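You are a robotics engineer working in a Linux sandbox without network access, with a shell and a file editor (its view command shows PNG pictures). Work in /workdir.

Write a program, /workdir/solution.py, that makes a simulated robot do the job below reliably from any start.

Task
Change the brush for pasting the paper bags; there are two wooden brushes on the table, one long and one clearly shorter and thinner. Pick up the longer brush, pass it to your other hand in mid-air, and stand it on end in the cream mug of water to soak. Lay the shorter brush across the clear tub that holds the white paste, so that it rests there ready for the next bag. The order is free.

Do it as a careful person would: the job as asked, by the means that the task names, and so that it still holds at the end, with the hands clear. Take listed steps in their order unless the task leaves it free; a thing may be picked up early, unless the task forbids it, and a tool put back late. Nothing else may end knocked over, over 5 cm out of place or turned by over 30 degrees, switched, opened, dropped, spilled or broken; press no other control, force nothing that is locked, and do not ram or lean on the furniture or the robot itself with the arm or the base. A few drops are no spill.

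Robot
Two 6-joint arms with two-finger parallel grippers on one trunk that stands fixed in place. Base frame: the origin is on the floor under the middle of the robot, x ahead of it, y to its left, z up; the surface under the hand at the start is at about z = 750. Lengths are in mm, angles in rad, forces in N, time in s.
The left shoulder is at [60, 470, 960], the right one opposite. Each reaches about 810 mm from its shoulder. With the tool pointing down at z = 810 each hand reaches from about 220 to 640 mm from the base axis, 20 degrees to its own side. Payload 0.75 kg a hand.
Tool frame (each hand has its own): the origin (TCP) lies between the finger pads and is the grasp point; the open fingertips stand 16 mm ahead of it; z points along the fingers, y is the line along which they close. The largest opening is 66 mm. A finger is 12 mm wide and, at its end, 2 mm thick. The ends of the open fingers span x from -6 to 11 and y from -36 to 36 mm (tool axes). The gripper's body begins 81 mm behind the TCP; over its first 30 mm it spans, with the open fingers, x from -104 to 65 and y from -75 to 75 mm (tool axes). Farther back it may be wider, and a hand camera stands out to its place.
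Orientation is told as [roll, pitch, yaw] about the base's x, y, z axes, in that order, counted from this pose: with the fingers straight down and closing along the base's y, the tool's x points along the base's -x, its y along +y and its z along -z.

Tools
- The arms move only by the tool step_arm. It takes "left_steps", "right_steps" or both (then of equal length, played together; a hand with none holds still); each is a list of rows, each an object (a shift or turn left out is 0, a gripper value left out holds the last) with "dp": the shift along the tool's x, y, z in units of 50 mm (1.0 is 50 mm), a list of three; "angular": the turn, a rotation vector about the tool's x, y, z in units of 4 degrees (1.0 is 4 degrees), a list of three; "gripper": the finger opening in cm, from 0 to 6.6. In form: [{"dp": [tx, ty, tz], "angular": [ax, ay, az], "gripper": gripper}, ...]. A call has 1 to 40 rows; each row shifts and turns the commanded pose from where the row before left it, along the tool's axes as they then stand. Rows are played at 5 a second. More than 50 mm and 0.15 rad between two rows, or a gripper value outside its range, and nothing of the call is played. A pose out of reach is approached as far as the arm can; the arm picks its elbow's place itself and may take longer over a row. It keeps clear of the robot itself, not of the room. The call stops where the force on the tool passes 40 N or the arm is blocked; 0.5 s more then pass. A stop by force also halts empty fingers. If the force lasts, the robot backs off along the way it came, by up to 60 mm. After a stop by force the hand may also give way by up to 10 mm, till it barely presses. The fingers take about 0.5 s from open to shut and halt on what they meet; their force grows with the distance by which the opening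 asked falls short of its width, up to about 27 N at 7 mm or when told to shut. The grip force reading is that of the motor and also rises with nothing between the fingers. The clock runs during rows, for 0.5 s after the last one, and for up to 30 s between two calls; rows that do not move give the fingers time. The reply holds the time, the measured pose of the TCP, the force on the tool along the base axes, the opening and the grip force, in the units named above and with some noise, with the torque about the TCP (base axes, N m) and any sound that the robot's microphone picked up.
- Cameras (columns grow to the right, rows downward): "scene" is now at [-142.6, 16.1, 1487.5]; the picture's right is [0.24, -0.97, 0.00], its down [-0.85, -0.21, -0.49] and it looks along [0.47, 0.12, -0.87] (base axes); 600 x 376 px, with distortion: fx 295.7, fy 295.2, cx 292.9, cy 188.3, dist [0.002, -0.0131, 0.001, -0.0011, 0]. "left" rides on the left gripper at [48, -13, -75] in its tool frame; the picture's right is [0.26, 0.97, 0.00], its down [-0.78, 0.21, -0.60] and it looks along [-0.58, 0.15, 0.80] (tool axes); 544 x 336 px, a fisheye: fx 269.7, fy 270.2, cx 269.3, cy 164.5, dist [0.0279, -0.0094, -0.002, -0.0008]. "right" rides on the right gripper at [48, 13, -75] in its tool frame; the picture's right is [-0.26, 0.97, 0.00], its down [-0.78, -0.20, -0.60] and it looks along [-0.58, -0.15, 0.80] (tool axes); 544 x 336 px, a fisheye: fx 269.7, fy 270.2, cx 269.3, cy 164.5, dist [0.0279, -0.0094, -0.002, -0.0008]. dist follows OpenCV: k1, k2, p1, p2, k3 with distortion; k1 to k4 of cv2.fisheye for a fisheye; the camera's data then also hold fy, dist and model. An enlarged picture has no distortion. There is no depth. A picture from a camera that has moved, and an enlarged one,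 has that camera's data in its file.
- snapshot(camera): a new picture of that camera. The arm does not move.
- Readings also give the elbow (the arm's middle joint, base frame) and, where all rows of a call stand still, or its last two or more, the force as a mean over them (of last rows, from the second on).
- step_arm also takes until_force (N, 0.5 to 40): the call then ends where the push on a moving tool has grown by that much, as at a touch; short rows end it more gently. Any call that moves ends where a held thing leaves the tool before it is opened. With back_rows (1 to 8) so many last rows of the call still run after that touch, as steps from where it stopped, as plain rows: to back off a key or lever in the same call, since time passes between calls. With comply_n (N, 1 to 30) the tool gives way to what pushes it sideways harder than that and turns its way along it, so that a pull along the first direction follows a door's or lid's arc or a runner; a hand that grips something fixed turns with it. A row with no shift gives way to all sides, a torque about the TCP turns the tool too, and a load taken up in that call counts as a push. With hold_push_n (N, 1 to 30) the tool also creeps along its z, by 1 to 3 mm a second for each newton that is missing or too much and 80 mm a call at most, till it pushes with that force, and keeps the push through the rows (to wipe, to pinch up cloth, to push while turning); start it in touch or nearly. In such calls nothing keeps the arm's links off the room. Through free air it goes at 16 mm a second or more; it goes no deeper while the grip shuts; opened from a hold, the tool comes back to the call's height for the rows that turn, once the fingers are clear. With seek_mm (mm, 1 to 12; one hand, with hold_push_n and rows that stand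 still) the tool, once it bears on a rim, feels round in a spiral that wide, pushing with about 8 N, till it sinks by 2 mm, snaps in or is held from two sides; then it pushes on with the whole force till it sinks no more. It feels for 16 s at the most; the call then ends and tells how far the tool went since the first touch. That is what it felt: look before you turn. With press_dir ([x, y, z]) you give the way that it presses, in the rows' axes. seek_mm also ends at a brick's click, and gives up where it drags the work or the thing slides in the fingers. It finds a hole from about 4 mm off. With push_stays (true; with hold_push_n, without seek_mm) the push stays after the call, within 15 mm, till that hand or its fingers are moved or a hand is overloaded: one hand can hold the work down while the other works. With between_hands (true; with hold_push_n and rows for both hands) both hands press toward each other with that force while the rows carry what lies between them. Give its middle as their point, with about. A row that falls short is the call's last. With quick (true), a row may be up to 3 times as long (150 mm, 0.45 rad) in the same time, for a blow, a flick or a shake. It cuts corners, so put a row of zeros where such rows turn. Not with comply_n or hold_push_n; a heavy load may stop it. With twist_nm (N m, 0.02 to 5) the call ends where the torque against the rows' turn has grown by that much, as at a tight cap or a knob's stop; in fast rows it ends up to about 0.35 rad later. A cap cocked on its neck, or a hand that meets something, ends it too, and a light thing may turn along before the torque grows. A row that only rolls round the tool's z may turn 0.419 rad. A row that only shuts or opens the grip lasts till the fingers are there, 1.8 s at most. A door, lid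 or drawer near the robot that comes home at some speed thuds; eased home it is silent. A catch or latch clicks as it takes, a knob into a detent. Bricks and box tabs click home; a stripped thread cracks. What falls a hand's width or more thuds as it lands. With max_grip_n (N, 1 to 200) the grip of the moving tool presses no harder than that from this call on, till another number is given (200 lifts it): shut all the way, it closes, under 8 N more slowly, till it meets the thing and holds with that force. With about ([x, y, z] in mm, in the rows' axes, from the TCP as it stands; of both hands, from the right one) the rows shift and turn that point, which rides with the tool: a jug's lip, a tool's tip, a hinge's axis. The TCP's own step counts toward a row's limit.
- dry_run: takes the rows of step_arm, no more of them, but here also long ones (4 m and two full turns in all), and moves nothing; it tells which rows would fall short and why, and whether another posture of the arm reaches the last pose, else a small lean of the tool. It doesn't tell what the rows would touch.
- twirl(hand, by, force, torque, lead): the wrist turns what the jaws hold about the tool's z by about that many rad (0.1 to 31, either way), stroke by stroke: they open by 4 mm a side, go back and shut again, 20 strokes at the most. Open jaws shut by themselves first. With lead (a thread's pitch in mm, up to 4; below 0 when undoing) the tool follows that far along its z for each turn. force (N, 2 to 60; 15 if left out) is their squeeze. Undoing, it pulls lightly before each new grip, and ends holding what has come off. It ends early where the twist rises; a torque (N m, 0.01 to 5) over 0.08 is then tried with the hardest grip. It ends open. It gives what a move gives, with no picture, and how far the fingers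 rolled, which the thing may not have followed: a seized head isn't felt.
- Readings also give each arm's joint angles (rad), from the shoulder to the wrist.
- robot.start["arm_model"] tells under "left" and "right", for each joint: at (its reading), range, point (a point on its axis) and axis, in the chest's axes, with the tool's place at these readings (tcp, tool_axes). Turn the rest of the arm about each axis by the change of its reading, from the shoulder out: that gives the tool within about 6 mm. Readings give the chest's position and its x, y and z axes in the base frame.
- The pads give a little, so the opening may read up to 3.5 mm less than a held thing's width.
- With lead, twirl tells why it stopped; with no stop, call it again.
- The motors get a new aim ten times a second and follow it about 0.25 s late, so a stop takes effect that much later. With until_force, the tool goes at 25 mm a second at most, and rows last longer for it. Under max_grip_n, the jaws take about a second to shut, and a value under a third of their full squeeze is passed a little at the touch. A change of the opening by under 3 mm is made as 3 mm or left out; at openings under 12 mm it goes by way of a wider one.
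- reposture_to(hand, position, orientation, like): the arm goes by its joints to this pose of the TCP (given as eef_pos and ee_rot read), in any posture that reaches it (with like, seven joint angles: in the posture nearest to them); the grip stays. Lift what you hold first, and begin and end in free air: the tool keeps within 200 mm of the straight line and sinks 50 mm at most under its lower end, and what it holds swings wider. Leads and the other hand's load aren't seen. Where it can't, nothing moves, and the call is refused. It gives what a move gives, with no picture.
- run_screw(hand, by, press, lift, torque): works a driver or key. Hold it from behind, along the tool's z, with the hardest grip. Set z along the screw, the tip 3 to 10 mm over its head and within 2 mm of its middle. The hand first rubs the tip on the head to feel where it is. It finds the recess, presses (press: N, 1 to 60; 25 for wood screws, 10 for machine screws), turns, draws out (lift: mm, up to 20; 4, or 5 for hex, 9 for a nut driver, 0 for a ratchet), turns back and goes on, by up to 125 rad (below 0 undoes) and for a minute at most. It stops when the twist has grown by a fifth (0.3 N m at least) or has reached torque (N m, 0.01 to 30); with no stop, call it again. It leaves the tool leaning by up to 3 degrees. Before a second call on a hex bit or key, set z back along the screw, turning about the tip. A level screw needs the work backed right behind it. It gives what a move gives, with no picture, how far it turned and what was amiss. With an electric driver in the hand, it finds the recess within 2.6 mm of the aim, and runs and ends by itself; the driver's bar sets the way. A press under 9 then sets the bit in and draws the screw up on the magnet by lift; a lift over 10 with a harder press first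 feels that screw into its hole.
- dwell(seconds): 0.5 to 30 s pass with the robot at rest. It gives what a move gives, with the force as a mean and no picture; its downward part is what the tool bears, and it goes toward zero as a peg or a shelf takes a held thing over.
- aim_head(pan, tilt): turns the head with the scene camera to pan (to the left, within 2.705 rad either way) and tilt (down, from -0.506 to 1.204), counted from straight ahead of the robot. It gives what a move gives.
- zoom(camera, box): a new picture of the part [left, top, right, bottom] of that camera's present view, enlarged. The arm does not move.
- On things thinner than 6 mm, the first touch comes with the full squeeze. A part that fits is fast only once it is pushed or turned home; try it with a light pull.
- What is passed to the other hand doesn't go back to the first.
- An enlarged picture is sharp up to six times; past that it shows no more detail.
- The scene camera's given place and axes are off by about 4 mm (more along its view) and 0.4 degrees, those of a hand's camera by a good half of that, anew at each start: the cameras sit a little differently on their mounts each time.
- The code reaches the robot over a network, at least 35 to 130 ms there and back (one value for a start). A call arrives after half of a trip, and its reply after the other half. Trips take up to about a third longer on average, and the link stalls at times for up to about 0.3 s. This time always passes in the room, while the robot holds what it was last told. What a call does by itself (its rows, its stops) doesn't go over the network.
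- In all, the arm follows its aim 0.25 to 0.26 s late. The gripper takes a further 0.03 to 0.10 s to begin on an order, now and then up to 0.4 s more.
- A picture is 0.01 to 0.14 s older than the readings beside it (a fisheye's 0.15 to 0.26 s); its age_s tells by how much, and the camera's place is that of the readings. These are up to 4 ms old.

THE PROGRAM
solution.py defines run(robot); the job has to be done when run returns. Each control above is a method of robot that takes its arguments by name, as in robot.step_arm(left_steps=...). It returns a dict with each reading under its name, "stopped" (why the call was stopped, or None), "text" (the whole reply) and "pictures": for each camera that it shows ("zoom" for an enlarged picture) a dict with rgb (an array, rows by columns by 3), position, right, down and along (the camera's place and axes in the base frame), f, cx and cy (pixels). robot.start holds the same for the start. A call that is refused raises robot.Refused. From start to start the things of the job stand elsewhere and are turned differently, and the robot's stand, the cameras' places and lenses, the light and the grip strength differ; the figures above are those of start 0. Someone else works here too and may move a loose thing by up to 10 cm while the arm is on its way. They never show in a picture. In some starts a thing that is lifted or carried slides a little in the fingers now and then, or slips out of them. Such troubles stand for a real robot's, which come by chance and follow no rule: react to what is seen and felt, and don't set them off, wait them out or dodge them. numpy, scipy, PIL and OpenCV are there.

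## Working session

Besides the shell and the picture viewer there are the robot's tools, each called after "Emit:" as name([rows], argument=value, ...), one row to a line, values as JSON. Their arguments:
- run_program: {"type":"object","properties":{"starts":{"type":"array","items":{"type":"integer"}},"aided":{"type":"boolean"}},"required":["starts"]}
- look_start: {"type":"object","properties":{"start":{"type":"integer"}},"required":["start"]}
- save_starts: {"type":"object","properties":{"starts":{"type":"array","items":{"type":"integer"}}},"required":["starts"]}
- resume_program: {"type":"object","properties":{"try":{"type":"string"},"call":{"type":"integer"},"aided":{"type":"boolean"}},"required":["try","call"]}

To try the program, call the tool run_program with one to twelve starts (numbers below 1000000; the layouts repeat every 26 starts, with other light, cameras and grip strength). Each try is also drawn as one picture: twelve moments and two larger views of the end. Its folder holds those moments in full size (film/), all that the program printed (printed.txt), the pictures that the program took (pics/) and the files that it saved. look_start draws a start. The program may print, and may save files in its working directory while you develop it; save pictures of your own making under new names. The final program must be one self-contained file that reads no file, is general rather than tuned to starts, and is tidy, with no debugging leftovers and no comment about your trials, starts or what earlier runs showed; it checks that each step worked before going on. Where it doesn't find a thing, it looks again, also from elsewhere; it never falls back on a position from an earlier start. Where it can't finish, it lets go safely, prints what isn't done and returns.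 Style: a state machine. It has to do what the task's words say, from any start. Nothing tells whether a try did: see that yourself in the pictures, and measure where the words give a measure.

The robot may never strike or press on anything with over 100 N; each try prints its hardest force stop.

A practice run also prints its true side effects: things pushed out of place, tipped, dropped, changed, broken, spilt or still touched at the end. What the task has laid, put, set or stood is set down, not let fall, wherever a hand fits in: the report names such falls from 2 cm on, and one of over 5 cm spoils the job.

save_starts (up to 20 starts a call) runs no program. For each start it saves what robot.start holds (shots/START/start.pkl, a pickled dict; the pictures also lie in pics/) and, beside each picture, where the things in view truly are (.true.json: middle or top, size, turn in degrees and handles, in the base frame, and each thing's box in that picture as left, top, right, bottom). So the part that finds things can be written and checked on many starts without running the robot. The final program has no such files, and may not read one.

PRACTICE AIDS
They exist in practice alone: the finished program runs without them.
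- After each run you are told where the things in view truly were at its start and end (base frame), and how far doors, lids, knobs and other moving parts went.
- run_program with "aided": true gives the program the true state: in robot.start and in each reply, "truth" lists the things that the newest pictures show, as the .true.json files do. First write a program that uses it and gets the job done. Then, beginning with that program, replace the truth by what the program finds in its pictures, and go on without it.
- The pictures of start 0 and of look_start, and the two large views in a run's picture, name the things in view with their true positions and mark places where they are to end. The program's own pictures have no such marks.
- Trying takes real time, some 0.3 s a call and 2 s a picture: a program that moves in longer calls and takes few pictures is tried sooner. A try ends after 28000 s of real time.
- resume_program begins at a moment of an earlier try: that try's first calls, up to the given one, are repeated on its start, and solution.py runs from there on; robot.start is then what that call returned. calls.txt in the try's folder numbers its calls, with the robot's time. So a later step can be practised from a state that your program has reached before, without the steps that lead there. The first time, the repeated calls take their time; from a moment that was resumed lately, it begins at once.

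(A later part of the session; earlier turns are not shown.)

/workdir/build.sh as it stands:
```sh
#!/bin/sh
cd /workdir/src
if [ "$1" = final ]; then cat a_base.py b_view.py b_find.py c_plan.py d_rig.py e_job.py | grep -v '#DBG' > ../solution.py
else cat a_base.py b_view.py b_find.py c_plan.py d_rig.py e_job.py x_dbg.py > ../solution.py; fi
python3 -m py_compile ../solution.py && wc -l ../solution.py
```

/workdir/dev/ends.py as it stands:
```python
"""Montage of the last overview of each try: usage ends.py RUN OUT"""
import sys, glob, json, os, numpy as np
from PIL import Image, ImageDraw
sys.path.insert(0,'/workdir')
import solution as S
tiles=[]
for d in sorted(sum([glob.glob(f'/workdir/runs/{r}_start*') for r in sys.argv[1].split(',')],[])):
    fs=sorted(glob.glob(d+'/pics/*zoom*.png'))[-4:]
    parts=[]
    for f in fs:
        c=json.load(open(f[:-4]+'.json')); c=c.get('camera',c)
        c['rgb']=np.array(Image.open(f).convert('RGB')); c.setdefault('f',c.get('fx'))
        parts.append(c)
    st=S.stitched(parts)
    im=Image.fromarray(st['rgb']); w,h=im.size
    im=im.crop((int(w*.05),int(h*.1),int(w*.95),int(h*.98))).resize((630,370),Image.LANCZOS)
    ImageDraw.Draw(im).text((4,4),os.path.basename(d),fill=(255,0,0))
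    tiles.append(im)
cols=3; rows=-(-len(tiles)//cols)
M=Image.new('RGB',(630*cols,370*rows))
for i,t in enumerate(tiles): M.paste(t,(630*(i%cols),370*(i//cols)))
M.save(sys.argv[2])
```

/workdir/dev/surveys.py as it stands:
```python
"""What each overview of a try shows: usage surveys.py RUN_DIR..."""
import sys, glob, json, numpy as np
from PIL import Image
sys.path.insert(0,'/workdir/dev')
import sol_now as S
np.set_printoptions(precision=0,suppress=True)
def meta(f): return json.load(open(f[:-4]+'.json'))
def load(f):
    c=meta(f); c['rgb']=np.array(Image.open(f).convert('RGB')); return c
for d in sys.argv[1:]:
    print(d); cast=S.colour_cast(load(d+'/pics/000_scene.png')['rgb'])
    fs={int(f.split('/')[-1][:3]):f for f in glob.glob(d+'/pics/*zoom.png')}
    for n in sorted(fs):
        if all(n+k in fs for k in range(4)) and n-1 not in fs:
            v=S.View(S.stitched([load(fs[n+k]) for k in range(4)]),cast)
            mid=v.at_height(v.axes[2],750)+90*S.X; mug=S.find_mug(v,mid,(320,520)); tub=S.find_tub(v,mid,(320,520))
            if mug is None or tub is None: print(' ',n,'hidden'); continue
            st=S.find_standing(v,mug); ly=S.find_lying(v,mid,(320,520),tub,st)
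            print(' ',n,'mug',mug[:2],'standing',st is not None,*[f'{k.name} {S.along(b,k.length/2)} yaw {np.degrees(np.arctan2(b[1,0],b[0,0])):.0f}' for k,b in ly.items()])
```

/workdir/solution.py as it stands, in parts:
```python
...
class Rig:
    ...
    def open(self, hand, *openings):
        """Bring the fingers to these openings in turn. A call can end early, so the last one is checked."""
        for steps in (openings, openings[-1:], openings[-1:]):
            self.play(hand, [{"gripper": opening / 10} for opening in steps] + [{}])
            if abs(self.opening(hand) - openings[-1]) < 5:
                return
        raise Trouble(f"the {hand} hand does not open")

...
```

Emit:
run_program(starts=[2009,2010,2011,2012,2013,2014,2015,2016,2017], aided=false)

```text
start 2009: the program ran to its end; ended at 156 s after 91 calls; force stops 0; side effects: none; picture: runs/046_start2009/film.png
truly, at the start (base frame, mm): paste brush middle [464.0, 13.0, 811.0], turned 64.0 degrees; mug middle [487.0, -227.0, 797.0], turned 168.0 degrees; narrow brush middle [320.0, -26.0, 755.0], turned -63.0 degrees; paste tub middle [479.0, 14.0, 778.0], turned -81.0 degrees; starch paste middle [474.0, 27.0, 769.0]; half-made paper bag middle [418.0, 308.0, 754.0]; card mat middle [425.0, 312.0, 750.0], its own corners [[288.0, 541.0, 750.0], [276.0, 88.0, 750.0], [559.0, 101.0, 750.0], [575.0, 518.0, 750.0]], 100% lying open; paper sheet under the former middle [416.0, 342.0, 751.0], its own corners [[263.0, 568.0, 750.0], [274.0, 99.0, 751.0], [569.0, 139.0, 751.0], [558.0, 560.0, 750.0]], 100% lying open; cardboard former middle [503.0, 309.0, 753.0], turned -90.0 degrees; bone folder middle [492.0, -339.0, 753.0], turned -18.0 degrees
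truly, at the end (base frame, mm): paste brush middle [545.0, -283.0, 902.0], turned 129.0 degrees; mug middle [487.0, -227.0, 797.0], turned 168.0 degrees; narrow brush middle [463.0, 31.0, 810.0], turned 10.0 degrees; paste tub middle [479.0, 14.0, 778.0], turned -81.0 degrees; paper sheet under the former middle [416.0, 342.0, 751.0], its own corners [[263.0, 568.0, 750.0], [274.0, 99.0, 751.0], [569.0, 139.0, 751.0], [558.0, 560.0, 750.0]], 100% lying open; half-made paper bag middle [418.0, 308.0, 754.0]; card mat middle [425.0, 312.0, 750.0], its own corners [[288.0, 541.0, 750.0], [276.0, 88.0, 750.0], [559.0, 101.0, 750.0], [575.0, 518.0, 750.0]], 100% lying open; bone folder middle [492.0, -339.0, 753.0], turned -18.0 degrees; cardboard former middle [503.0, 309.0, 753.0], turned -90.0 degrees; paper bag middle [525.0, 661.0, 752.0]; paper bag middle [550.0, 700.0, 782.0]; paper bag middle [528.0, 708.0, 775.0]; paper bag middle [529.0, 703.0, 771.0]; paper bag middle [528.0, 700.0, 768.0]; paper bag middle [542.0, 705.0, 778.0]; paper bag middle [523.0, 699.0, 764.0]
Done.

start 2010: the program ran to its end; ended at 211 s after 132 calls; force stops 0; side effects: none; picture: runs/046_start2010/film.png
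truly, at the start (base frame, mm): paste brush middle [414.0, 63.0, 811.0], turned 64.0 degrees; mug middle [388.0, -186.0, 797.0], turned 2.0 degrees; narrow brush middle [239.0, -112.0, 755.0], turned -95.0 degrees; paste tub middle [429.0, 64.0, 778.0], turned -81.0 degrees; starch paste middle [424.0, 77.0, 769.0]; bone folder middle [442.0, -289.0, 753.0], turned -18.0 degrees; half-made paper bag middle [368.0, 358.0, 754.0]; card mat middle [375.0, 362.0, 750.0], its own corners [[238.0, 591.0, 750.0], [226.0, 138.0, 750.0], [509.0, 151.0, 750.0], [525.0, 568.0, 750.0]], 100% lying open
truly, at the end (base frame, mm): paste brush middle [431.0, -168.0, 899.0], turned -166.0 degrees; mug middle [388.0, -186.0, 797.0], turned 2.0 degrees; narrow brush middle [417.0, 60.0, 810.0], turned 10.0 degrees; paste tub middle [429.0, 64.0, 778.0], turned -81.0 degrees; paper sheet under the former middle [366.0, 392.0, 751.0], its own corners [[213.0, 618.0, 750.0], [224.0, 149.0, 751.0], [519.0, 189.0, 751.0], [508.0, 610.0, 750.0]], 100% lying open; half-made paper bag middle [368.0, 358.0, 754.0]; card mat middle [375.0, 362.0, 750.0], its own corners [[238.0, 591.0, 750.0], [226.0, 138.0, 750.0], [509.0, 151.0, 750.0], [525.0, 568.0, 750.0]], 100% lying open; cardboard former middle [453.0, 359.0, 753.0], turned -90.0 degrees; bone folder middle [442.0, -289.0, 753.0], turned -18.0 degrees; paper bag middle [475.0, 711.0, 752.0]; paper bag middle [500.0, 750.0, 782.0]; paper bag middle [478.0, 758.0, 775.0]; paper bag middle [479.0, 753.0, 771.0]; paper bag middle [478.0, 750.0, 768.0]; paper bag middle [492.0, 755.0, 778.0]; paper bag middle [473.0, 749.0, 764.0]
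pick_narrow: the narrow brush slipped out of the left hand
pick_narrow: the narrow brush is no longer where it was
Done.

start 2011: the program ran to its end; ended at 141 s after 87 calls; force stops 0; side effects: none; picture: runs/046_start2011/film.png
truly, at the start (base frame, mm): paste brush middle [408.0, -178.0, 811.0], turned 19.0 degrees; mug middle [258.0, -360.0, 797.0], turned -135.0 degrees; narrow brush middle [257.0, -181.0, 755.0], turned 50.0 degrees; paste tub middle [419.0, -188.0, 778.0], turned -126.0 degrees; starch paste middle [425.0, -175.0, 769.0]; bone folder middle [179.0, -446.0, 753.0], turned -63.0 degrees; half-made paper bag middle [584.0, 64.0, 754.0]; card mat middle [592.0, 62.0, 750.0], its own corners [[657.0, 320.0, 750.0], [328.0, 8.0, 750.0], [538.0, -182.0, 750.0], [844.0, 101.0, 750.0]], 100% lying open; spare blank middle [458.0, -506.0, 751.0], its own corners [[516.0, -264.0, 751.0], [215.0, -557.0, 751.0], [400.0, -747.0, 751.0], [701.0, -454.0, 751.0]], 100% lying open; spare blank middle [456.0, -509.0, 752.0], its own corners [[516.0, -268.0, 752.0], [213.0, -559.0, 752.0], [397.0, -750.0, 752.0], [700.0, -460.0, 752.0]], 100% lying open; spare blank middle [458.0, -508.0, 750.0], its own corners [[519.0, -267.0, 750.0], [215.0, -557.0, 750.0], [398.0, -749.0, 751.0], [702.0, -459.0, 750.0]], 100% lying open; spare blank middle [464.0, -503.0, 751.0], its own corners [[516.0, -261.0, 751.0], [222.0, -561.0, 751.0], [412.0, -746.0, 751.0], [706.0, -446.0, 751.0]], 100% lying open; spare blank middle [458.0, -514.0, 750.0], its own corners [[506.0, -271.0, 750.0], [217.0, -575.0, 750.0], [409.0, -758.0, 750.0], [699.0, -453.0, 750.0]], 100% lying open; spare blank middle [468.0, -507.0, 751.0], its own corners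 [[518.0, -264.0, 751.0], [226.0, -566.0, 751.0], [417.0, -750.0, 751.0], [709.0, -448.0, 751.0]], 100% lying open; paper sheet under the former middle [606.0, 89.0, 751.0], its own corners [[658.0, 357.0, 750.0], [335.0, 18.0, 751.0], [572.0, -162.0, 751.0], [861.0, 143.0, 750.0]], 100% lying open
truly, at the end (base frame, mm): paste brush middle [323.0, -385.0, 898.0], turned 145.0 degrees; mug middle [258.0, -360.0, 797.0], turned -135.0 degrees; narrow brush middle [412.0, -178.0, 810.0], turned -35.0 degrees; paste tub middle [419.0, -187.0, 778.0], turned -126.0 degrees; spare blank middle [456.0, -509.0, 752.0], its own corners [[516.0, -268.0, 752.0], [213.0, -559.0, 752.0], [397.0, -750.0, 752.0], [700.0, -460.0, 752.0]], 100% lying open; spare blank middle [458.0, -506.0, 751.0], its own corners [[516.0, -264.0, 751.0], [215.0, -557.0, 751.0], [400.0, -747.0, 751.0], [701.0, -454.0, 751.0]], 100% lying open; spare blank middle [458.0, -508.0, 750.0], its own corners [[519.0, -267.0, 750.0], [215.0, -557.0, 750.0], [398.0, -749.0, 751.0], [702.0, -459.0, 750.0]], 100% lying open; spare blank middle [458.0, -514.0, 750.0], its own corners [[506.0, -271.0, 750.0], [217.0, -575.0, 750.0], [409.0, -758.0, 750.0], [699.0, -453.0, 750.0]], 100% lying open; spare blank middle [464.0, -503.0, 751.0], its own corners [[516.0, -261.0, 751.0], [222.0, -561.0, 751.0], [412.0, -746.0, 751.0], [706.0, -446.0, 751.0]], 100% lying open; spare blank middle [468.0, -507.0, 751.0], its own corners [[518.0, -264.0, 751.0], [226.0, -566.0, 751.0], [417.0, -750.0, 751.0], [709.0, -448.0, 751.0]], 100% lying open; bone folder middle [179.0, -446.0, 753.0], turned -63.0 degrees; starch paste middle [424.0, -183.0, 770.0]
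Done.

start 2012: the program ran to its end; ended at 157 s after 95 calls; force stops 0; side effects: none; picture: runs/046_start2012/film.png
truly, at the start (base frame, mm): paste brush middle [464.0, 113.0, 811.0], turned 64.0 degrees; mug middle [457.0, -120.0, 797.0], turned 88.0 degrees; narrow brush middle [335.0, -11.0, 755.0], turned -100.0 degrees; paste tub middle [479.0, 114.0, 778.0], turned -81.0 degrees; starch paste middle [474.0, 127.0, 769.0]; bone folder middle [492.0, -239.0, 753.0], turned -18.0 degrees; half-made paper bag middle [418.0, 408.0, 754.0]; card mat middle [425.0, 412.0, 750.0], its own corners [[288.0, 641.0, 750.0], [276.0, 188.0, 750.0], [559.0, 201.0, 750.0], [575.0, 618.0, 750.0]], 100% lying open; paper sheet under the former middle [416.0, 442.0, 751.0], its own corners [[263.0, 668.0, 750.0], [274.0, 199.0, 751.0], [569.0, 239.0, 751.0], [558.0, 660.0, 750.0]], 100% lying open; cardboard former middle [503.0, 409.0, 753.0], turned -90.0 degrees
truly, at the end (base frame, mm): paste brush middle [520.0, -140.0, 898.0], turned 177.0 degrees; mug middle [457.0, -120.0, 797.0], turned 88.0 degrees; narrow brush middle [465.0, 111.0, 810.0], turned 8.0 degrees; paste tub middle [479.0, 114.0, 778.0], turned -81.0 degrees; paper sheet under the former middle [416.0, 442.0, 751.0], its own corners [[263.0, 668.0, 750.0], [274.0, 199.0, 751.0], [569.0, 239.0, 751.0], [558.0, 660.0, 750.0]], 100% lying open; half-made paper bag middle [418.0, 408.0, 754.0]; card mat middle [425.0, 412.0, 750.0], its own corners [[288.0, 641.0, 750.0], [276.0, 188.0, 750.0], [559.0, 201.0, 750.0], [575.0, 618.0, 750.0]], 100% lying open; cardboard former middle [503.0, 409.0, 753.0], turned -90.0 degrees; bone folder middle [492.0, -239.0,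 753.0], turned -18.0 degrees
Done.

start 2013: the program ran to its end; ended at 157 s after 95 calls; force stops 0; side effects: none; picture: runs/046_start2013/film.png
truly, at the start (base frame, mm): paste brush middle [414.0, 163.0, 811.0], turned 64.0 degrees; mug middle [463.0, -100.0, 797.0], turned 177.0 degrees; narrow brush middle [234.0, 76.0, 755.0], turned 100.0 degrees; paste tub middle [429.0, 164.0, 778.0], turned -81.0 degrees; bone folder middle [442.0, -189.0, 753.0], turned -18.0 degrees; starch paste middle [424.0, 177.0, 769.0]; half-made paper bag middle [368.0, 458.0, 754.0]; card mat middle [375.0, 462.0, 750.0], its own corners [[238.0, 691.0, 750.0], [226.0, 238.0, 750.0], [509.0, 251.0, 750.0], [525.0, 668.0, 750.0]], 100% lying open; paper sheet under the former middle [366.0, 492.0, 751.0], its own corners [[213.0, 718.0, 750.0], [224.0, 249.0, 751.0], [519.0, 289.0, 751.0], [508.0, 710.0, 750.0]], 100% lying open; spare blank middle [681.0, -34.0, 751.0], its own corners [[551.0, 178.0, 751.0], [546.0, -242.0, 751.0], [811.0, -245.0, 751.0], [816.0, 175.0, 751.0]], 100% lying open; spare blank middle [683.0, -37.0, 752.0], its own corners [[555.0, 175.0, 752.0], [546.0, -245.0, 752.0], [811.0, -250.0, 752.0], [820.0, 170.0, 752.0]], 100% lying open; spare blank middle [683.0, -35.0, 750.0], its own corners [[556.0, 178.0, 750.0], [546.0, -242.0, 750.0], [811.0, -248.0, 751.0], [821.0, 171.0, 750.0]], 100% lying open; spare blank middle [684.0, -28.0, 751.0], its own corners [[549.0, 181.0, 751.0], [554.0, -239.0, 751.0], [819.0, -236.0, 751.0], [814.0, 184.0, 751.0]], 100% lying open; cardboard former middle [453.0, 459.0, 753.0], turned -90.0 degrees; spare blank middle [687.0, -40.0, 750.0], its own corners [[550.0, 167.0,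 750.0], [561.0, -253.0, 750.0], [825.0, -246.0, 750.0], [814.0, 174.0, 750.0]], 100% lying open; spare blank middle [689.0, -28.0, 751.0], its own corners [[553.0, 180.0, 751.0], [560.0, -240.0, 751.0], [825.0, -235.0, 751.0], [818.0, 185.0, 751.0]], 100% lying open
truly, at the end (base frame, mm): paste brush middle [517.0, -157.0, 902.0], turned 122.0 degrees; mug middle [463.0, -100.0, 797.0], turned 177.0 degrees; narrow brush middle [424.0, 161.0, 810.0], turned 8.0 degrees; paste tub middle [429.0, 164.0, 778.0], turned -81.0 degrees; half-made paper bag middle [368.0, 458.0, 754.0]; paper sheet under the former middle [366.0, 492.0, 751.0], its own corners [[213.0, 718.0, 750.0], [224.0, 249.0, 751.0], [519.0, 289.0, 751.0], [508.0, 710.0, 750.0]], 100% lying open; card mat middle [375.0, 462.0, 750.0], its own corners [[238.0, 691.0, 750.0], [226.0, 238.0, 750.0], [509.0, 251.0, 750.0], [525.0, 668.0, 750.0]], 100% lying open; cardboard former middle [453.0, 459.0, 753.0], turned -90.0 degrees; starch paste middle [428.0, 173.0, 770.0]; bone folder middle [442.0, -189.0, 753.0], turned -18.0 degrees
Done.

start 2014: the program ran to its end; ended at 152 s after 91 calls; force stops 0; side effects: none; picture: runs/046_start2014/film.png
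truly, at the start (base frame, mm): paste brush middle [414.0, 63.0, 811.0], turned 64.0 degrees; mug middle [448.0, -184.0, 797.0], turned 87.0 degrees; narrow brush middle [221.0, -20.0, 755.0], turned -92.0 degrees; paste tub middle [429.0, 64.0, 778.0], turned -81.0 degrees; starch paste middle [424.0, 77.0, 769.0]; half-made paper bag middle [368.0, 358.0, 754.0]; card mat middle [375.0, 362.0, 750.0], its own corners [[238.0, 591.0, 750.0], [226.0, 138.0, 750.0], [509.0, 151.0, 750.0], [525.0, 568.0, 750.0]], 100% lying open; bone folder middle [442.0, -289.0, 753.0], turned -18.0 degrees; cardboard former middle [453.0, 359.0, 753.0], turned -90.0 degrees; paper sheet under the former middle [366.0, 392.0, 751.0], its own corners [[213.0, 618.0, 750.0], [224.0, 149.0, 751.0], [519.0, 189.0, 751.0], [508.0, 610.0, 750.0]], 100% lying open
truly, at the end (base frame, mm): paste brush middle [509.0, -217.0, 898.0], turned 166.0 degrees; mug middle [448.0, -184.0, 797.0], turned 87.0 degrees; narrow brush middle [421.0, 58.0, 810.0], turned 10.0 degrees; paste tub middle [429.0, 64.0, 778.0], turned -81.0 degrees; paper sheet under the former middle [366.0, 392.0, 751.0], its own corners [[213.0, 618.0, 750.0], [224.0, 149.0, 751.0], [519.0, 189.0, 751.0], [508.0, 610.0, 750.0]], 100% lying open; half-made paper bag middle [368.0, 358.0, 754.0]; card mat middle [375.0, 362.0, 750.0], its own corners [[238.0, 591.0, 750.0], [226.0, 138.0, 750.0], [509.0, 151.0, 750.0], [525.0, 568.0, 750.0]], 100% lying open; cardboard former middle [453.0, 359.0, 753.0], turned -90.0 degrees; bone folder middle [442.0, -289.0, 753.0], turned -18.0 degrees; paper bag middle [475.0, 711.0, 752.0]; paper bag middle [500.0, 750.0, 782.0]; paper bag middle [478.0, 758.0, 775.0]; paper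 bag middle [479.0, 753.0, 771.0]; paper bag middle [492.0, 755.0, 778.0]; paper bag middle [478.0, 750.0, 768.0]; paper bag middle [473.0, 749.0, 764.0]
Done.

start 2015: the program ran to its end; ended at 174 s after 112 calls; force stops 0; side effects: none; picture: runs/046_start2015/film.png
truly, at the start (base frame, mm): paste brush middle [514.0, 163.0, 811.0], turned 64.0 degrees; mug middle [525.0, -75.0, 797.0], turned -75.0 degrees; narrow brush middle [357.0, 110.0, 755.0], turned 110.0 degrees; paste tub middle [529.0, 163.0, 778.0], turned -81.0 degrees; bone folder middle [542.0, -189.0, 753.0], turned -18.0 degrees; starch paste middle [524.0, 177.0, 769.0]; half-made paper bag middle [468.0, 458.0, 754.0]; card mat middle [475.0, 462.0, 750.0], its own corners [[338.0, 691.0, 750.0], [326.0, 238.0, 750.0], [609.0, 251.0, 750.0], [625.0, 668.0, 750.0]], 100% lying open; paper sheet under the former middle [466.0, 492.0, 751.0], its own corners [[313.0, 718.0, 750.0], [324.0, 249.0, 751.0], [619.0, 289.0, 751.0], [608.0, 710.0, 750.0]], 100% lying open
truly, at the end (base frame, mm): paste brush middle [568.0, -102.0, 902.0], turned 135.0 degrees; mug middle [525.0, -75.0, 797.0], turned -75.0 degrees; narrow brush middle [520.0, 158.0, 810.0], turned 17.0 degrees; paste tub middle [529.0, 164.0, 778.0], turned -81.0 degrees; half-made paper bag middle [468.0, 458.0, 754.0]; paper sheet under the former middle [466.0, 492.0, 751.0], its own corners [[313.0, 718.0, 750.0], [324.0, 249.0, 751.0], [619.0, 289.0, 751.0], [608.0, 710.0, 750.0]], 100% lying open; card mat middle [475.0, 462.0, 750.0], its own corners [[338.0, 691.0, 750.0], [326.0, 238.0, 750.0], [609.0, 251.0, 750.0], [625.0, 668.0, 750.0]], 100% lying open; cardboard former middle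 [553.0, 459.0, 753.0], turned -90.0 degrees
Done.

start 2016: the program ran to its end; ended at 141 s after 87 calls; force stops 0; side effects: none; picture: runs/046_start2016/film.png
truly, at the start (base frame, mm): paste brush middle [414.0, 163.0, 811.0], turned 64.0 degrees; mug middle [384.0, -75.0, 797.0], turned -109.0 degrees; narrow brush middle [243.0, 78.0, 755.0], turned -94.0 degrees; paste tub middle [429.0, 163.0, 778.0], turned -81.0 degrees; starch paste middle [424.0, 177.0, 769.0]; half-made paper bag middle [368.0, 458.0, 754.0]; card mat middle [375.0, 462.0, 750.0], its own corners [[238.0, 691.0, 750.0], [226.0, 238.0, 750.0], [509.0, 251.0, 750.0], [525.0, 668.0, 750.0]], 100% lying open; bone folder middle [442.0, -189.0, 753.0], turned -18.0 degrees; paper sheet under the former middle [366.0, 492.0, 751.0], its own corners [[213.0, 718.0, 750.0], [224.0, 249.0, 751.0], [519.0, 289.0, 751.0], [508.0, 710.0, 750.0]], 100% lying open; cardboard former middle [453.0, 459.0, 753.0], turned -90.0 degrees
truly, at the end (base frame, mm): paste brush middle [453.0, -47.0, 898.0], turned -171.0 degrees; mug middle [384.0, -75.0, 797.0], turned -109.0 degrees; narrow brush middle [433.0, 166.0, 810.0], turned 5.0 degrees; paste tub middle [429.0, 163.0, 778.0], turned -81.0 degrees; half-made paper bag middle [368.0, 458.0, 754.0]; paper sheet under the former middle [366.0, 492.0, 751.0], its own corners [[213.0, 718.0, 750.0], [224.0, 249.0, 751.0], [519.0, 289.0, 751.0], [508.0, 710.0, 750.0]], 100% lying open; card mat middle [375.0, 462.0, 750.0], its own corners [[238.0, 691.0, 750.0], [226.0, 238.0, 750.0], [509.0, 251.0, 750.0], [525.0, 668.0, 750.0]], 100% lying open; cardboard former middle [453.0, 459.0, 753.0], turned -90.0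 degrees; starch paste middle [424.0, 177.0, 769.0]
Done.

start 2017: the program ran to its end; ended at 173 s after 109 calls; force stops 0; side effects: none; picture: runs/046_start2017/film.png
truly, at the start (base frame, mm): paste brush middle [464.0, 13.0, 811.0], turned 64.0 degrees; mug middle [508.0, -247.0, 797.0], turned 179.0 degrees; narrow brush middle [374.0, -139.0, 755.0], turned -86.0 degrees; paste tub middle [479.0, 14.0, 778.0], turned -81.0 degrees; starch paste middle [474.0, 27.0, 769.0]; bone folder middle [492.0, -339.0, 753.0], turned -18.0 degrees; half-made paper bag middle [418.0, 308.0, 754.0]; card mat middle [425.0, 312.0, 750.0], its own corners [[288.0, 541.0, 750.0], [276.0, 88.0, 750.0], [559.0, 101.0, 750.0], [575.0, 518.0, 750.0]], 100% lying open; paper sheet under the former middle [416.0, 342.0, 751.0], its own corners [[263.0, 568.0, 750.0], [274.0, 99.0, 751.0], [569.0, 139.0, 751.0], [558.0, 560.0, 750.0]], 100% lying open; cardboard former middle [503.0, 309.0, 753.0], turned -90.0 degrees
truly, at the end (base frame, mm): paste brush middle [543.0, -310.0, 903.0], turned 111.0 degrees; mug middle [505.0, -246.0, 797.0], turned 171.0 degrees; narrow brush middle [479.0, 8.0, 810.0], turned -1.0 degrees; paste tub middle [479.0, 14.0, 778.0], turned -81.0 degrees; paper sheet under the former middle [416.0, 342.0, 751.0], its own corners [[263.0, 568.0, 750.0], [274.0, 99.0, 751.0], [569.0, 139.0, 751.0], [558.0, 560.0, 750.0]], 100% lying open; half-made paper bag middle [418.0, 308.0, 754.0]; card mat middle [425.0, 312.0, 750.0], its own corners [[288.0, 541.0, 750.0], [276.0, 88.0, 750.0], [559.0, 101.0, 750.0], [575.0, 518.0, 750.0]], 100% lying open; bone folder middle [492.0, -339.0, 753.0], turned -18.0 degrees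; cardboard former middle [503.0, 309.0, 753.0], turned -90.0 degrees; paper bag middle [550.0, 700.0, 782.0]; paper bag middle [525.0, 661.0, 752.0]; paper bag middle [528.0, 708.0, 775.0]; paper bag middle [529.0, 703.0, 771.0]; paper bag middle [528.0, 700.0, 768.0]; paper bag middle [542.0, 705.0, 778.0]; paper bag middle [523.0, 699.0, 764.0]
Done.
```

```bash
cd /workdir && python3 dev/surveys.py runs/046_start2017 runs/046_start2010; ./build.sh
```

```text
runs/046_start2017
  5 mug [ 531. -245.] standing False narrow brush [ 379. -133.  755.] yaw -85 long brush [469.  14. 811.] yaw 63
  95 mug [ 527. -246.] standing True narrow brush [ 378. -134.  755.] yaw -86
  130 mug [ 527. -246.] standing True narrow brush [483.  11. 811.] yaw -2
runs/046_start2010
  5 mug [ 371. -197.] standing False narrow brush [ 239. -118.  755.] yaw -95 long brush [417.  53. 811.] yaw 64
  73 mug [ 371. -197.] standing True narrow brush [ 240. -117.  755.] yaw -94
  105 mug [ 371. -197.] standing True narrow brush [235. -98. 755.] yaw -95
  121 mug [ 371. -197.] standing True narrow brush [233. -39. 755.] yaw -96
  156 mug [ 371. -197.] standing True narrow brush [418.  52. 811.] yaw 10
1657 ../solution.py
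```

Emit:
run_program(starts=[2005,2017], aided=true)

```text
start 2005: the program ran to its end; ended at 166 s after 92 calls; force stops 0; side effects: none; picture: runs/047_start2005/film.png
truly, at the start (base frame, mm): paste brush middle [264.0, 338.0, 811.0], turned 109.0 degrees; mug middle [412.0, 158.0, 797.0], turned -135.0 degrees; narrow brush middle [239.0, 183.0, 755.0], turned 138.0 degrees; paste tub middle [282.0, 349.0, 778.0], turned -35.0 degrees; starch paste middle [273.0, 355.0, 769.0]; cardboard former middle [67.0, 574.0, 753.0], turned -45.0 degrees; card mat middle [9.0, 521.0, 750.0], its own corners [[-249.0, 586.0, 750.0], [63.0, 258.0, 750.0], [253.0, 467.0, 750.0], [-30.0, 773.0, 750.0]], 100% lying open; paper sheet under the former middle [-18.0, 536.0, 751.0], its own corners [[-286.0, 587.0, 750.0], [53.0, 264.0, 751.0], [233.0, 501.0, 751.0], [-72.0, 791.0, 750.0]], 100% lying open; small paper sheet middle [395.0, 639.0, 751.0], its own corners [[292.0, 634.0, 751.0], [379.0, 537.0, 751.0], [498.0, 644.0, 751.0], [411.0, 741.0, 751.0]], 100% lying open; small paper sheet middle [395.0, 642.0, 751.0], its own corners [[293.0, 630.0, 751.0], [386.0, 539.0, 751.0], [498.0, 653.0, 751.0], [405.0, 744.0, 751.0]], 100% lying open; small paper sheet middle [395.0, 644.0, 751.0], its own corners [[293.0, 632.0, 751.0], [386.0, 542.0, 751.0], [497.0, 657.0, 751.0], [404.0, 747.0, 751.0]], 100% lying open; small paper sheet middle [402.0, 641.0, 750.0], its own corners [[299.0, 634.0, 750.0], [388.0, 539.0, 750.0], [505.0, 648.0, 750.0], [416.0, 744.0, 750.0]], 100% lying open; spare blank middle [574.0, 393.0, 751.0], its own corners [[331.0, 446.0, 751.0], [631.0, 152.0, 751.0], [817.0, 341.0, 751.0], [517.0, 635.0, 751.0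]], 100% lying open; spare blank middle [578.0, 397.0, 751.0], its own corners [[334.0, 447.0, 751.0], [637.0, 156.0, 751.0], [821.0, 346.0, 751.0], [519.0, 638.0, 751.0]], 100% lying open; spare blank middle [576.0, 387.0, 751.0], its own corners [[335.0, 445.0, 751.0], [628.0, 145.0, 751.0], [818.0, 330.0, 751.0], [524.0, 630.0, 751.0]], 100% lying open; spare blank middle [580.0, 386.0, 752.0], its own corners [[339.0, 446.0, 752.0], [630.0, 142.0, 752.0], [821.0, 326.0, 752.0], [530.0, 629.0, 752.0]], 100% lying open
truly, at the end (base frame, mm): paste brush middle [477.0, 129.0, 898.0], turned 138.0 degrees; mug middle [421.0, 161.0, 797.0], turned -128.0 degrees; narrow brush middle [285.0, 352.0, 810.0], turned -125.0 degrees; paste tub middle [282.0, 349.0, 778.0], turned -35.0 degrees; starch paste middle [273.0, 355.0, 769.0]; small paper sheet middle [395.0, 639.0, 751.0], its own corners [[292.0, 634.0, 751.0], [379.0, 537.0, 751.0], [498.0, 644.0, 751.0], [411.0, 741.0, 751.0]], 100% lying open; small paper sheet middle [395.0, 642.0, 751.0], its own corners [[293.0, 630.0, 751.0], [386.0, 539.0, 751.0], [498.0, 653.0, 751.0], [405.0, 744.0, 751.0]], 100% lying open; small paper sheet middle [402.0, 641.0, 750.0], its own corners [[299.0, 634.0, 750.0], [388.0, 539.0, 750.0], [505.0, 648.0, 750.0], [416.0, 744.0, 750.0]], 100% lying open; small paper sheet middle [395.0, 644.0, 751.0], its own corners [[293.0, 632.0, 751.0], [386.0, 542.0, 751.0], [497.0, 657.0, 751.0], [404.0, 747.0, 751.0]], 100% lying open; small paper sheet middle [398.0, 647.0, 750.0], its own corners [[296.0, 631.0, 750.0], [393.0, 544.0, 750.0], [500.0, 663.0, 750.0], [403.0, 750.0, 750.0]], 100% lying open; spare blank middle [574.0, 393.0, 751.0], its own corners [[331.0, 446.0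, 751.0], [631.0, 152.0, 751.0], [817.0, 341.0, 751.0], [517.0, 635.0, 751.0]], 100% lying open; spare blank middle [578.0, 397.0, 751.0], its own corners [[334.0, 447.0, 751.0], [637.0, 156.0, 751.0], [821.0, 346.0, 751.0], [519.0, 638.0, 751.0]], 100% lying open; spare blank middle [576.0, 387.0, 751.0], its own corners [[335.0, 445.0, 751.0], [628.0, 145.0, 751.0], [818.0, 330.0, 751.0], [524.0, 630.0, 751.0]], 100% lying open; spare blank middle [579.0, 388.0, 750.0], its own corners [[338.0, 448.0, 750.0], [628.0, 144.0, 750.0], [820.0, 327.0, 751.0], [530.0, 631.0, 750.0]], 100% lying open; spare blank middle [580.0, 386.0, 752.0], its own corners [[339.0, 446.0, 752.0], [630.0, 142.0, 752.0], [821.0, 326.0, 752.0], [530.0, 629.0, 752.0]], 100% lying open; spare blank middle [585.0, 387.0, 750.0], its own corners [[341.0, 436.0, 750.0], [646.0, 147.0, 750.0], [829.0, 339.0, 750.0], [524.0, 628.0, 750.0]], 100% lying open
Done.

start 2017: the program ran to its end; ended at 167 s after 103 calls; force stops 0; side effects: none; picture: runs/047_start2017/film.png
truly, at the start (base frame, mm): paste brush middle [464.0, 13.0, 811.0], turned 64.0 degrees; mug middle [508.0, -247.0, 797.0], turned 179.0 degrees; narrow brush middle [374.0, -139.0, 755.0], turned -86.0 degrees; paste tub middle [479.0, 14.0, 778.0], turned -81.0 degrees; starch paste middle [474.0, 27.0, 769.0]; bone folder middle [492.0, -339.0, 753.0], turned -18.0 degrees; half-made paper bag middle [418.0, 308.0, 754.0]; card mat middle [425.0, 312.0, 750.0], its own corners [[288.0, 541.0, 750.0], [276.0, 88.0, 750.0], [559.0, 101.0, 750.0], [575.0, 518.0, 750.0]], 100% lying open; paper sheet under the former middle [416.0, 342.0, 751.0], its own corners [[263.0, 568.0, 750.0], [274.0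, 99.0, 751.0], [569.0, 139.0, 751.0], [558.0, 560.0, 750.0]], 100% lying open; cardboard former middle [503.0, 309.0, 753.0], turned -90.0 degrees
truly, at the end (base frame, mm): paste brush middle [556.0, -310.0, 898.0], turned 116.0 degrees; mug middle [509.0, -250.0, 797.0], turned 172.0 degrees; narrow brush middle [477.0, 9.0, 810.0], turned -1.0 degrees; paste tub middle [479.0, 14.0, 778.0], turned -81.0 degrees; paper sheet under the former middle [416.0, 342.0, 751.0], its own corners [[263.0, 568.0, 750.0], [274.0, 99.0, 751.0], [569.0, 139.0, 751.0], [558.0, 560.0, 750.0]], 100% lying open; half-made paper bag middle [418.0, 308.0, 754.0]; card mat middle [425.0, 312.0, 750.0], its own corners [[288.0, 541.0, 750.0], [276.0, 88.0, 750.0], [559.0, 101.0, 750.0], [575.0, 518.0, 750.0]], 100% lying open; bone folder middle [492.0, -339.0, 753.0], turned -18.0 degrees; cardboard former middle [503.0, 309.0, 753.0], turned -90.0 degrees; paper bag middle [525.0, 661.0, 752.0]; paper bag middle [550.0, 700.0, 782.0]; paper bag middle [528.0, 708.0, 775.0]; paper bag middle [529.0, 703.0, 771.0]; paper bag middle [528.0, 700.0, 768.0]; paper bag middle [542.0, 705.0, 778.0]; paper bag middle [523.0, 699.0, 764.0]
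Done.
```

```bash
cd /workdir && cp solution_final_v2.py solution.py; sed -n '/STATE pick_narrow/,/STATE survey/p' runs/047_start2005/dbg.txt | grep -v 'pic#\|measure\|mug share' | cut -c1-160; grep '  mug \[' runs/047_start2005/dbg.txt; echo =====; sed -n '/STATE stand_long/,/STATE survey/p' runs/047_start2017/dbg.txt | grep -v 'pic#\|measure\|mug share' | cut -c1-160; python3 - <<'E'
import pickle
for d in ('047_start2005','047_start2017'):
    f=open(f'/workdir/runs/{d}/log.pkl','rb'); last=None; i=0
    while True:
        try: r=pickle.load(f)
        except EOFError: break
        if isinstance(r,dict):
            m=[(t['centre'],t['yaw']) for t in r['truth'] if t['name']=='mug']
            if m and m!=last: print(d,i,r['tag'],r['cam'],r['reading']['time'],m); last=m
            i+=1
E
```

```text
STATE pick_narrow t112 cpu11
  plan left cost 2.4+1.6 s 135 z [-0.2  0.1 -1. ]
      t119 l n2 p[ 341.5  471.  1079.2] q[  1 -14 102  -1  93   0] F[-2  0 -5] w38.2 g0.1 
      t122 l n14 p[257.9 178.7 848.2] q[-53  20 107  -6  67  -7] F[2 0 5] w38.2 g0.0 
      t124 l n5 p[249.9 178.8 828.7] q[-53  22 109  -7  63  -6] F[ 4 -4  7] w38.2 g0.1 
  standoff 65.0 error [-0.5 -1.   5.7] moved [-0.5 -1.1 -5.1]
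      t126 l n6 p[238.4 182.7 787.7] q[-54  26 112  -8  56  -1] F[1 0 5] w38.2 g0.1 
  standoff 28.0 error [-0.7 -0.6  0.6] moved [-1.8 -2.3 -5.6]
      t127 l n2 p[237.8 183.3 786.7] q[-54  26 112  -8  56  -1] F[ 1 -2  3] w26.2 g0.0 
      t129 l n6 p[234.4 184.3 767.1] q[-54  28 113  -9  52  -1] F[ 4 -3  5] w26.2 g0.0 
      t130 l n4 p[234.2 185.  764.7] q[-54  29 113  -9  52   0] F[3 1 9] w26.2 g0.3 
      t132 l n4 p[234.3 184.9 764.6] q[-54  29 113  -9  52   0] F[ 2  0 17] w26.4 g0.4 
  standoff 0 error [ 3.3 -2.6 -1.7] moved [-2.7 -2.3  1.7]
      t133 l n2 p[237.6 187.8 764. ] q[-54  29 113  -8  52  -1] F[ 9  0 16] w8.6 g21.8 
      t135 l n5 p[230.2 189.4 769.8] q[-55  28 113  -8  54  -1] F[  5  -7 -10] w8.6 g21.4 
      t137 l n5 p[234.4 188.6 784.6] q[-54  26 113  -8  56  -1] F[  0  -2 -11] w8.6 g21.8 
      t140 l n15 p[308.2 184.8 858.6] q[-47  24  98  -5  73   3] F[-2  1 -9] w8.6 g21.8 
STATE lay_narrow t140 cpu13
  plan cost 1.9 s 136 grip [-127.7   -0.   -37.3] [0.9 0.  0.3]
      t146 l n25 p[284.9 343.4 918.9] q[-14  -9 131 -22  65 -60] F[13 -5 -1] w8.6 g23.0 
    tub score 1.11 paste 1.00 3111
  lay change [-1.9  0.3  2.5] [-1.4 -4.9  6. ]
      t151 l n8 p[284.3 346.3 853.4] q[-18  -1 137 -19  49 -57] F[3 1 7] w8.6 g21.6 
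      t152 l n4 p[280.4 347.7 843.9] q[-18   0 137 -19  49 -56] F[-2  1  4] w8.6 g22.0 
    tub score 1.03 paste 1.00 2975
      t156 l n8 p[281.1 346.1 821.5] q[-18   5 138 -20  44 -54] F[4 1 7] w8.6 g22.2 
  lay error [ 0.5 -0.8  0.7]
      t158 l n6 p[280.4 346.3 821.2] q[-18   5 138 -20  44 -54] F[1 1 6] w26.6 g0.2 
      t161 l n10 p[273.6 348.7 885.9] q[-18  -6 134 -16  60 -60] F[ -1   0 -11] w26.6 g0.1 
STATE survey t161 cpu15
  mug [422.6 168.4 845. ] 7 TRUE [412.0, 158.0, 797.0] yaw-135.0 foot750.0
  mug [422.7 168.5 845. ] 9 TRUE [412.0, 158.0, 797.0] yaw-135.0 foot750.0
  mug [430.8 172.8 845. ] 8 TRUE [421.0, 161.0, 797.0] yaw-128.0 foot750.0
=====
STATE stand_long t68 cpu7
  plan cost 1.1 s 112
      t76 r n28 p[ 581.5 -323.  1138.9] q[ -1  12 102 112  57  82] F[17 -1 -2] w6.8 g33.1 
    mugs [ 536.6 -253.6  845. ] [ 529.8 -247.7  845. ]
  TIPERR [-7.4  3.6 11.9] true [ 16.3 -17.2 107.7]
  tip over mug [  8.9 -13.6 119.7] lean 24
      t82 r n10 p[ 571.1 -311.2 1064.9] q[  1  17 111 122  63  64] F[3 0 7] w6.4 g33.2 
      t84 r n5 p[ 572.4 -308.6 1043.4] q[  1  20 111 123  64  63] F[2 0 6] w6.4 g33.6 
    mugs [ 536.7 -253.9  845. ] [ 530.2 -248.   845. ]
  TIPERR [-2.8  1.4 11.9] true [ 7.9 -3.9  6.2]
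  tip over mug [ 5.1 -2.5 18.1] lean 23
      t92 r n14 p[ 561.2 -294.6  948.8] q[  4  32 115 132  73  47] F[-4 -3 13] w6.8 g33.0 
      t93 r n4 p[ 562.5 -294.2  948.6] q[  4  33 115 132  74  47] F[-4 -4 18] w6.8 g32.9 
    mugs [ 536.1 -254.   845. ] [ 529.5 -248.   845. ]
  TIPERR [ 4.4 -0.4  6.3] true [ -5.4  11.2 -88.7]
  tip in mug [ -1.   10.8 -82.4]
      t100 r n11 p[ 556.1 -284.7  925. ] q[  4  35 115 130  73  45] F[ 2 -2  5] w63.6 g0.0 
      t103 r n9 p[ 572.5 -319.7  940.5] q[  0  34 113 127  73  52] F[ -1   1 -10] w63.6 g0.0 
      t106 r n11 p[ 523.8 -385.8  968.9] q[-11  27 123 119  82  50] F[ 14  -1 -10] w63.6 g0.0 
STATE survey t106 cpu10
047_start2005 0 survey zoom 4.9 [([412.0, 158.0, 797.0], -135.0)]
047_start2005 24 lay_narrow zoom 146.2 [([421.0, 161.0, 797.0], -128.0)]
047_start2017 0 survey zoom 6.4 [([508.0, -247.0, 797.0], 179.0)]
047_start2017 9 pass_on right 44.8 [([508.0, -247.0, 798.0], 180.0)]
047_start2017 10 pass_on right 49.5 [([505.0, -228.0, 804.0], -180.0)]
047_start2017 11 pass_on right 55.4 [([509.0, -250.0, 797.0], 172.0)]
```

```bash
cd /workdir && md5sum solution.py solution_final_v2.py && ls && ls runs | tail -20 && python3 dev/ends.py 046 dev/ends046.png; sed -n '/STATE pass_on/,/STATE stand_long/p' runs/047_start2017/dbg.txt | cut -c1-260
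```

```text
0cc98046dd1510d4b7eb47d1fb3cd196  solution.py
0cc98046dd1510d4b7eb47d1fb3cd196  solution_final_v2.py
__pycache__
build.sh
dev
o.png
pics
runs
shots
solution.py
solution_final_v1.py
solution_final_v2.py
src
src_v1
src_v2
src_v3
src_v4
src_v5
src_v6
start0
045_start2002
045_start2003
045_start2004
045_start2005
045_start2006
045_start2007
045_start2008
045_start2026
045_start2027
046_start2009
046_start2010
046_start2011
046_start2012
046_start2013
046_start2014
046_start2015
046_start2016
046_start2017
047_start2005
047_start2017
STATE pass_on t27 cpu6
  plan cost 2.8 s 51
      t31 l n13 p[368.7 -98.3 923.8] q[-52  43  62 -45  49 -38] F[ 3 -7 -7] w6.0 g32.8 
  PASTE ([475.0, 26.0, 769.0], 794.0)
    pic#7 zoom
    measure n39 whole[1 0] misfit 10.7 bias -0.09 d [ 9.6 -1.5 -1. ] a [-0.6 -0.3]
      t33 r n2 p[ 341.1 -471.3 1077.2] q[ -1 -14 102   1  93  -1] F[ 5  0 -1] w66.0 g0.1 
      t37 r n16 p[ 459.2 -161.6  928.2] q[ 14  43  90  89  90 -43] F[-14  -5   6] w66.0 g0.0 
      t39 r n6 p[ 451.6 -133.   925.7] q[ 18  44  90  92  88 -43] F[-10  -3   6] w66.0 g0.0 
    pic#8 right
    measure n63 whole[0 1] misfit 9.4 bias -0.41 d [ 3.3  9.9 -4.9] a [6.2 9.9]
  standoff 65.0 error [ -3.5 -11.4  -4.3] moved [ 4.4 -3.9 -9.9]
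      t41 r n6 p[ 455.5 -132.4  919.4] q[ 18  46  89  92  88 -38] F[-15  -3   9] w66.0 g0.0 
      t42 r n4 p[ 455.6 -132.5  919.5] q[ 18  46  89  92  88 -38] F[-6  4 10] w66.0 g0.1 
      t43 r n4 p[ 455.4 -132.8  919.7] q[ 18  46  89  92  89 -38] F[-9  4 16] w66.0 g0.1 
      t45 r n4 p[ 454.7 -133.2  919.3] q[ 18  46  88  92  89 -38] F[-7  7 18] w66.0 g0.2 
    pic#9 right
    measure n77 whole[0 1] misfit 3.1 bias -0.22 d [ 5.1 -3.  -1.1] a [-0.1  1.4]
  standoff 65.0 error [-6.3 -2.  -3.6] moved [ 9.9 -2.7 -7.6]
      t47 r n6 p[ 454.  -107.5  917.4] q[ 21  46  87  94  86 -35] F[-18  -5  22] w66.0 g0.0 
      t48 r n4 p[450.  -97.5 915. ] q[ 22  47  86  94  85 -36] F[-14  -2  20] w66.0 g0.0 
      t50 r n4 p[450.5 -97.3 915.2] q[ 22  47  86  95  85 -36] F[-11   1  18] w66.0 g0.1 
    pic#10 right
    measure n87 whole[0 1] misfit 9.6 bias -0.16 d [ 4.1 -2.5  1.1] a [-0.6 -2.3]
  standoff 28.0 error [-0.2  3.9 -1. ] moved [ 9.6 -1.4 -5.1]
      t51 r n5 p[445.2 -76.8 904.5] q[ 25  48  86  96  82 -38] F[-8 -3  9] w66.0 g0.0 
      t53 r n5 p[447.4 -74.9 906.8] q[ 25  48  85  96  82 -37] F[-12  -5   3] w66.0 g0.1 
      t54 r n4 p[444.9 -72.3 909. ] q[ 25  48  85  97  83 -36] F[ 1  0 -4] w66.0 g0.0 
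      t55 r n4 p[443.4 -71.1 912.4] q[ 25  48  85  97  83 -36] F[  0   0 -10] w66.0 g0.2 
    pic#11 right
    measure n93 whole[0 1] misfit 20.0 bias 0.37 d [-4.1 -1.7  2.8] a [-1.  -3.6]
  standoff 0 error [0.6 8.3 2.6] moved [ 8.8  1.2 -3.4]
      t57 r n4 p[442.4 -68.7 922.7] q[ 26  47  85  97  83 -37] F[  9   3 -10] w66.0 g0.2 
    pic#12 right
    measure n79 whole[0 1] misfit 20.7 bias 0.35 d [-2.  -0.   0.2] a [ 0.3 -0.4]
  standoff 0 error [-1.  -1.9  0.2] moved [ 8.7  1.5 -3.4]
      t58 r n2 p[442.2 -67.9 923.6] q[ 26  47  85  97  83 -37] F[ 6  2 -2] w6.8 g33.1 
      t61 l n8 p[370.5 -99.2 936.9] q[-52  42  62 -45  49 -38] F[ 6 -8 -2] w48.0 g0.1 
      t64 l n11 p[379.1 -35.3 991. ] q[-47  30  73 -46  54 -34] F[ 15 -18   0] w48.0 g0.1 
      t68 l n18 p[ 341.6  475.  1081.7] q[  3 -15 102  -3  93   3] F[14 -1  5] w48.0 g0.0 
STATE stand_long t68 cpu7
```

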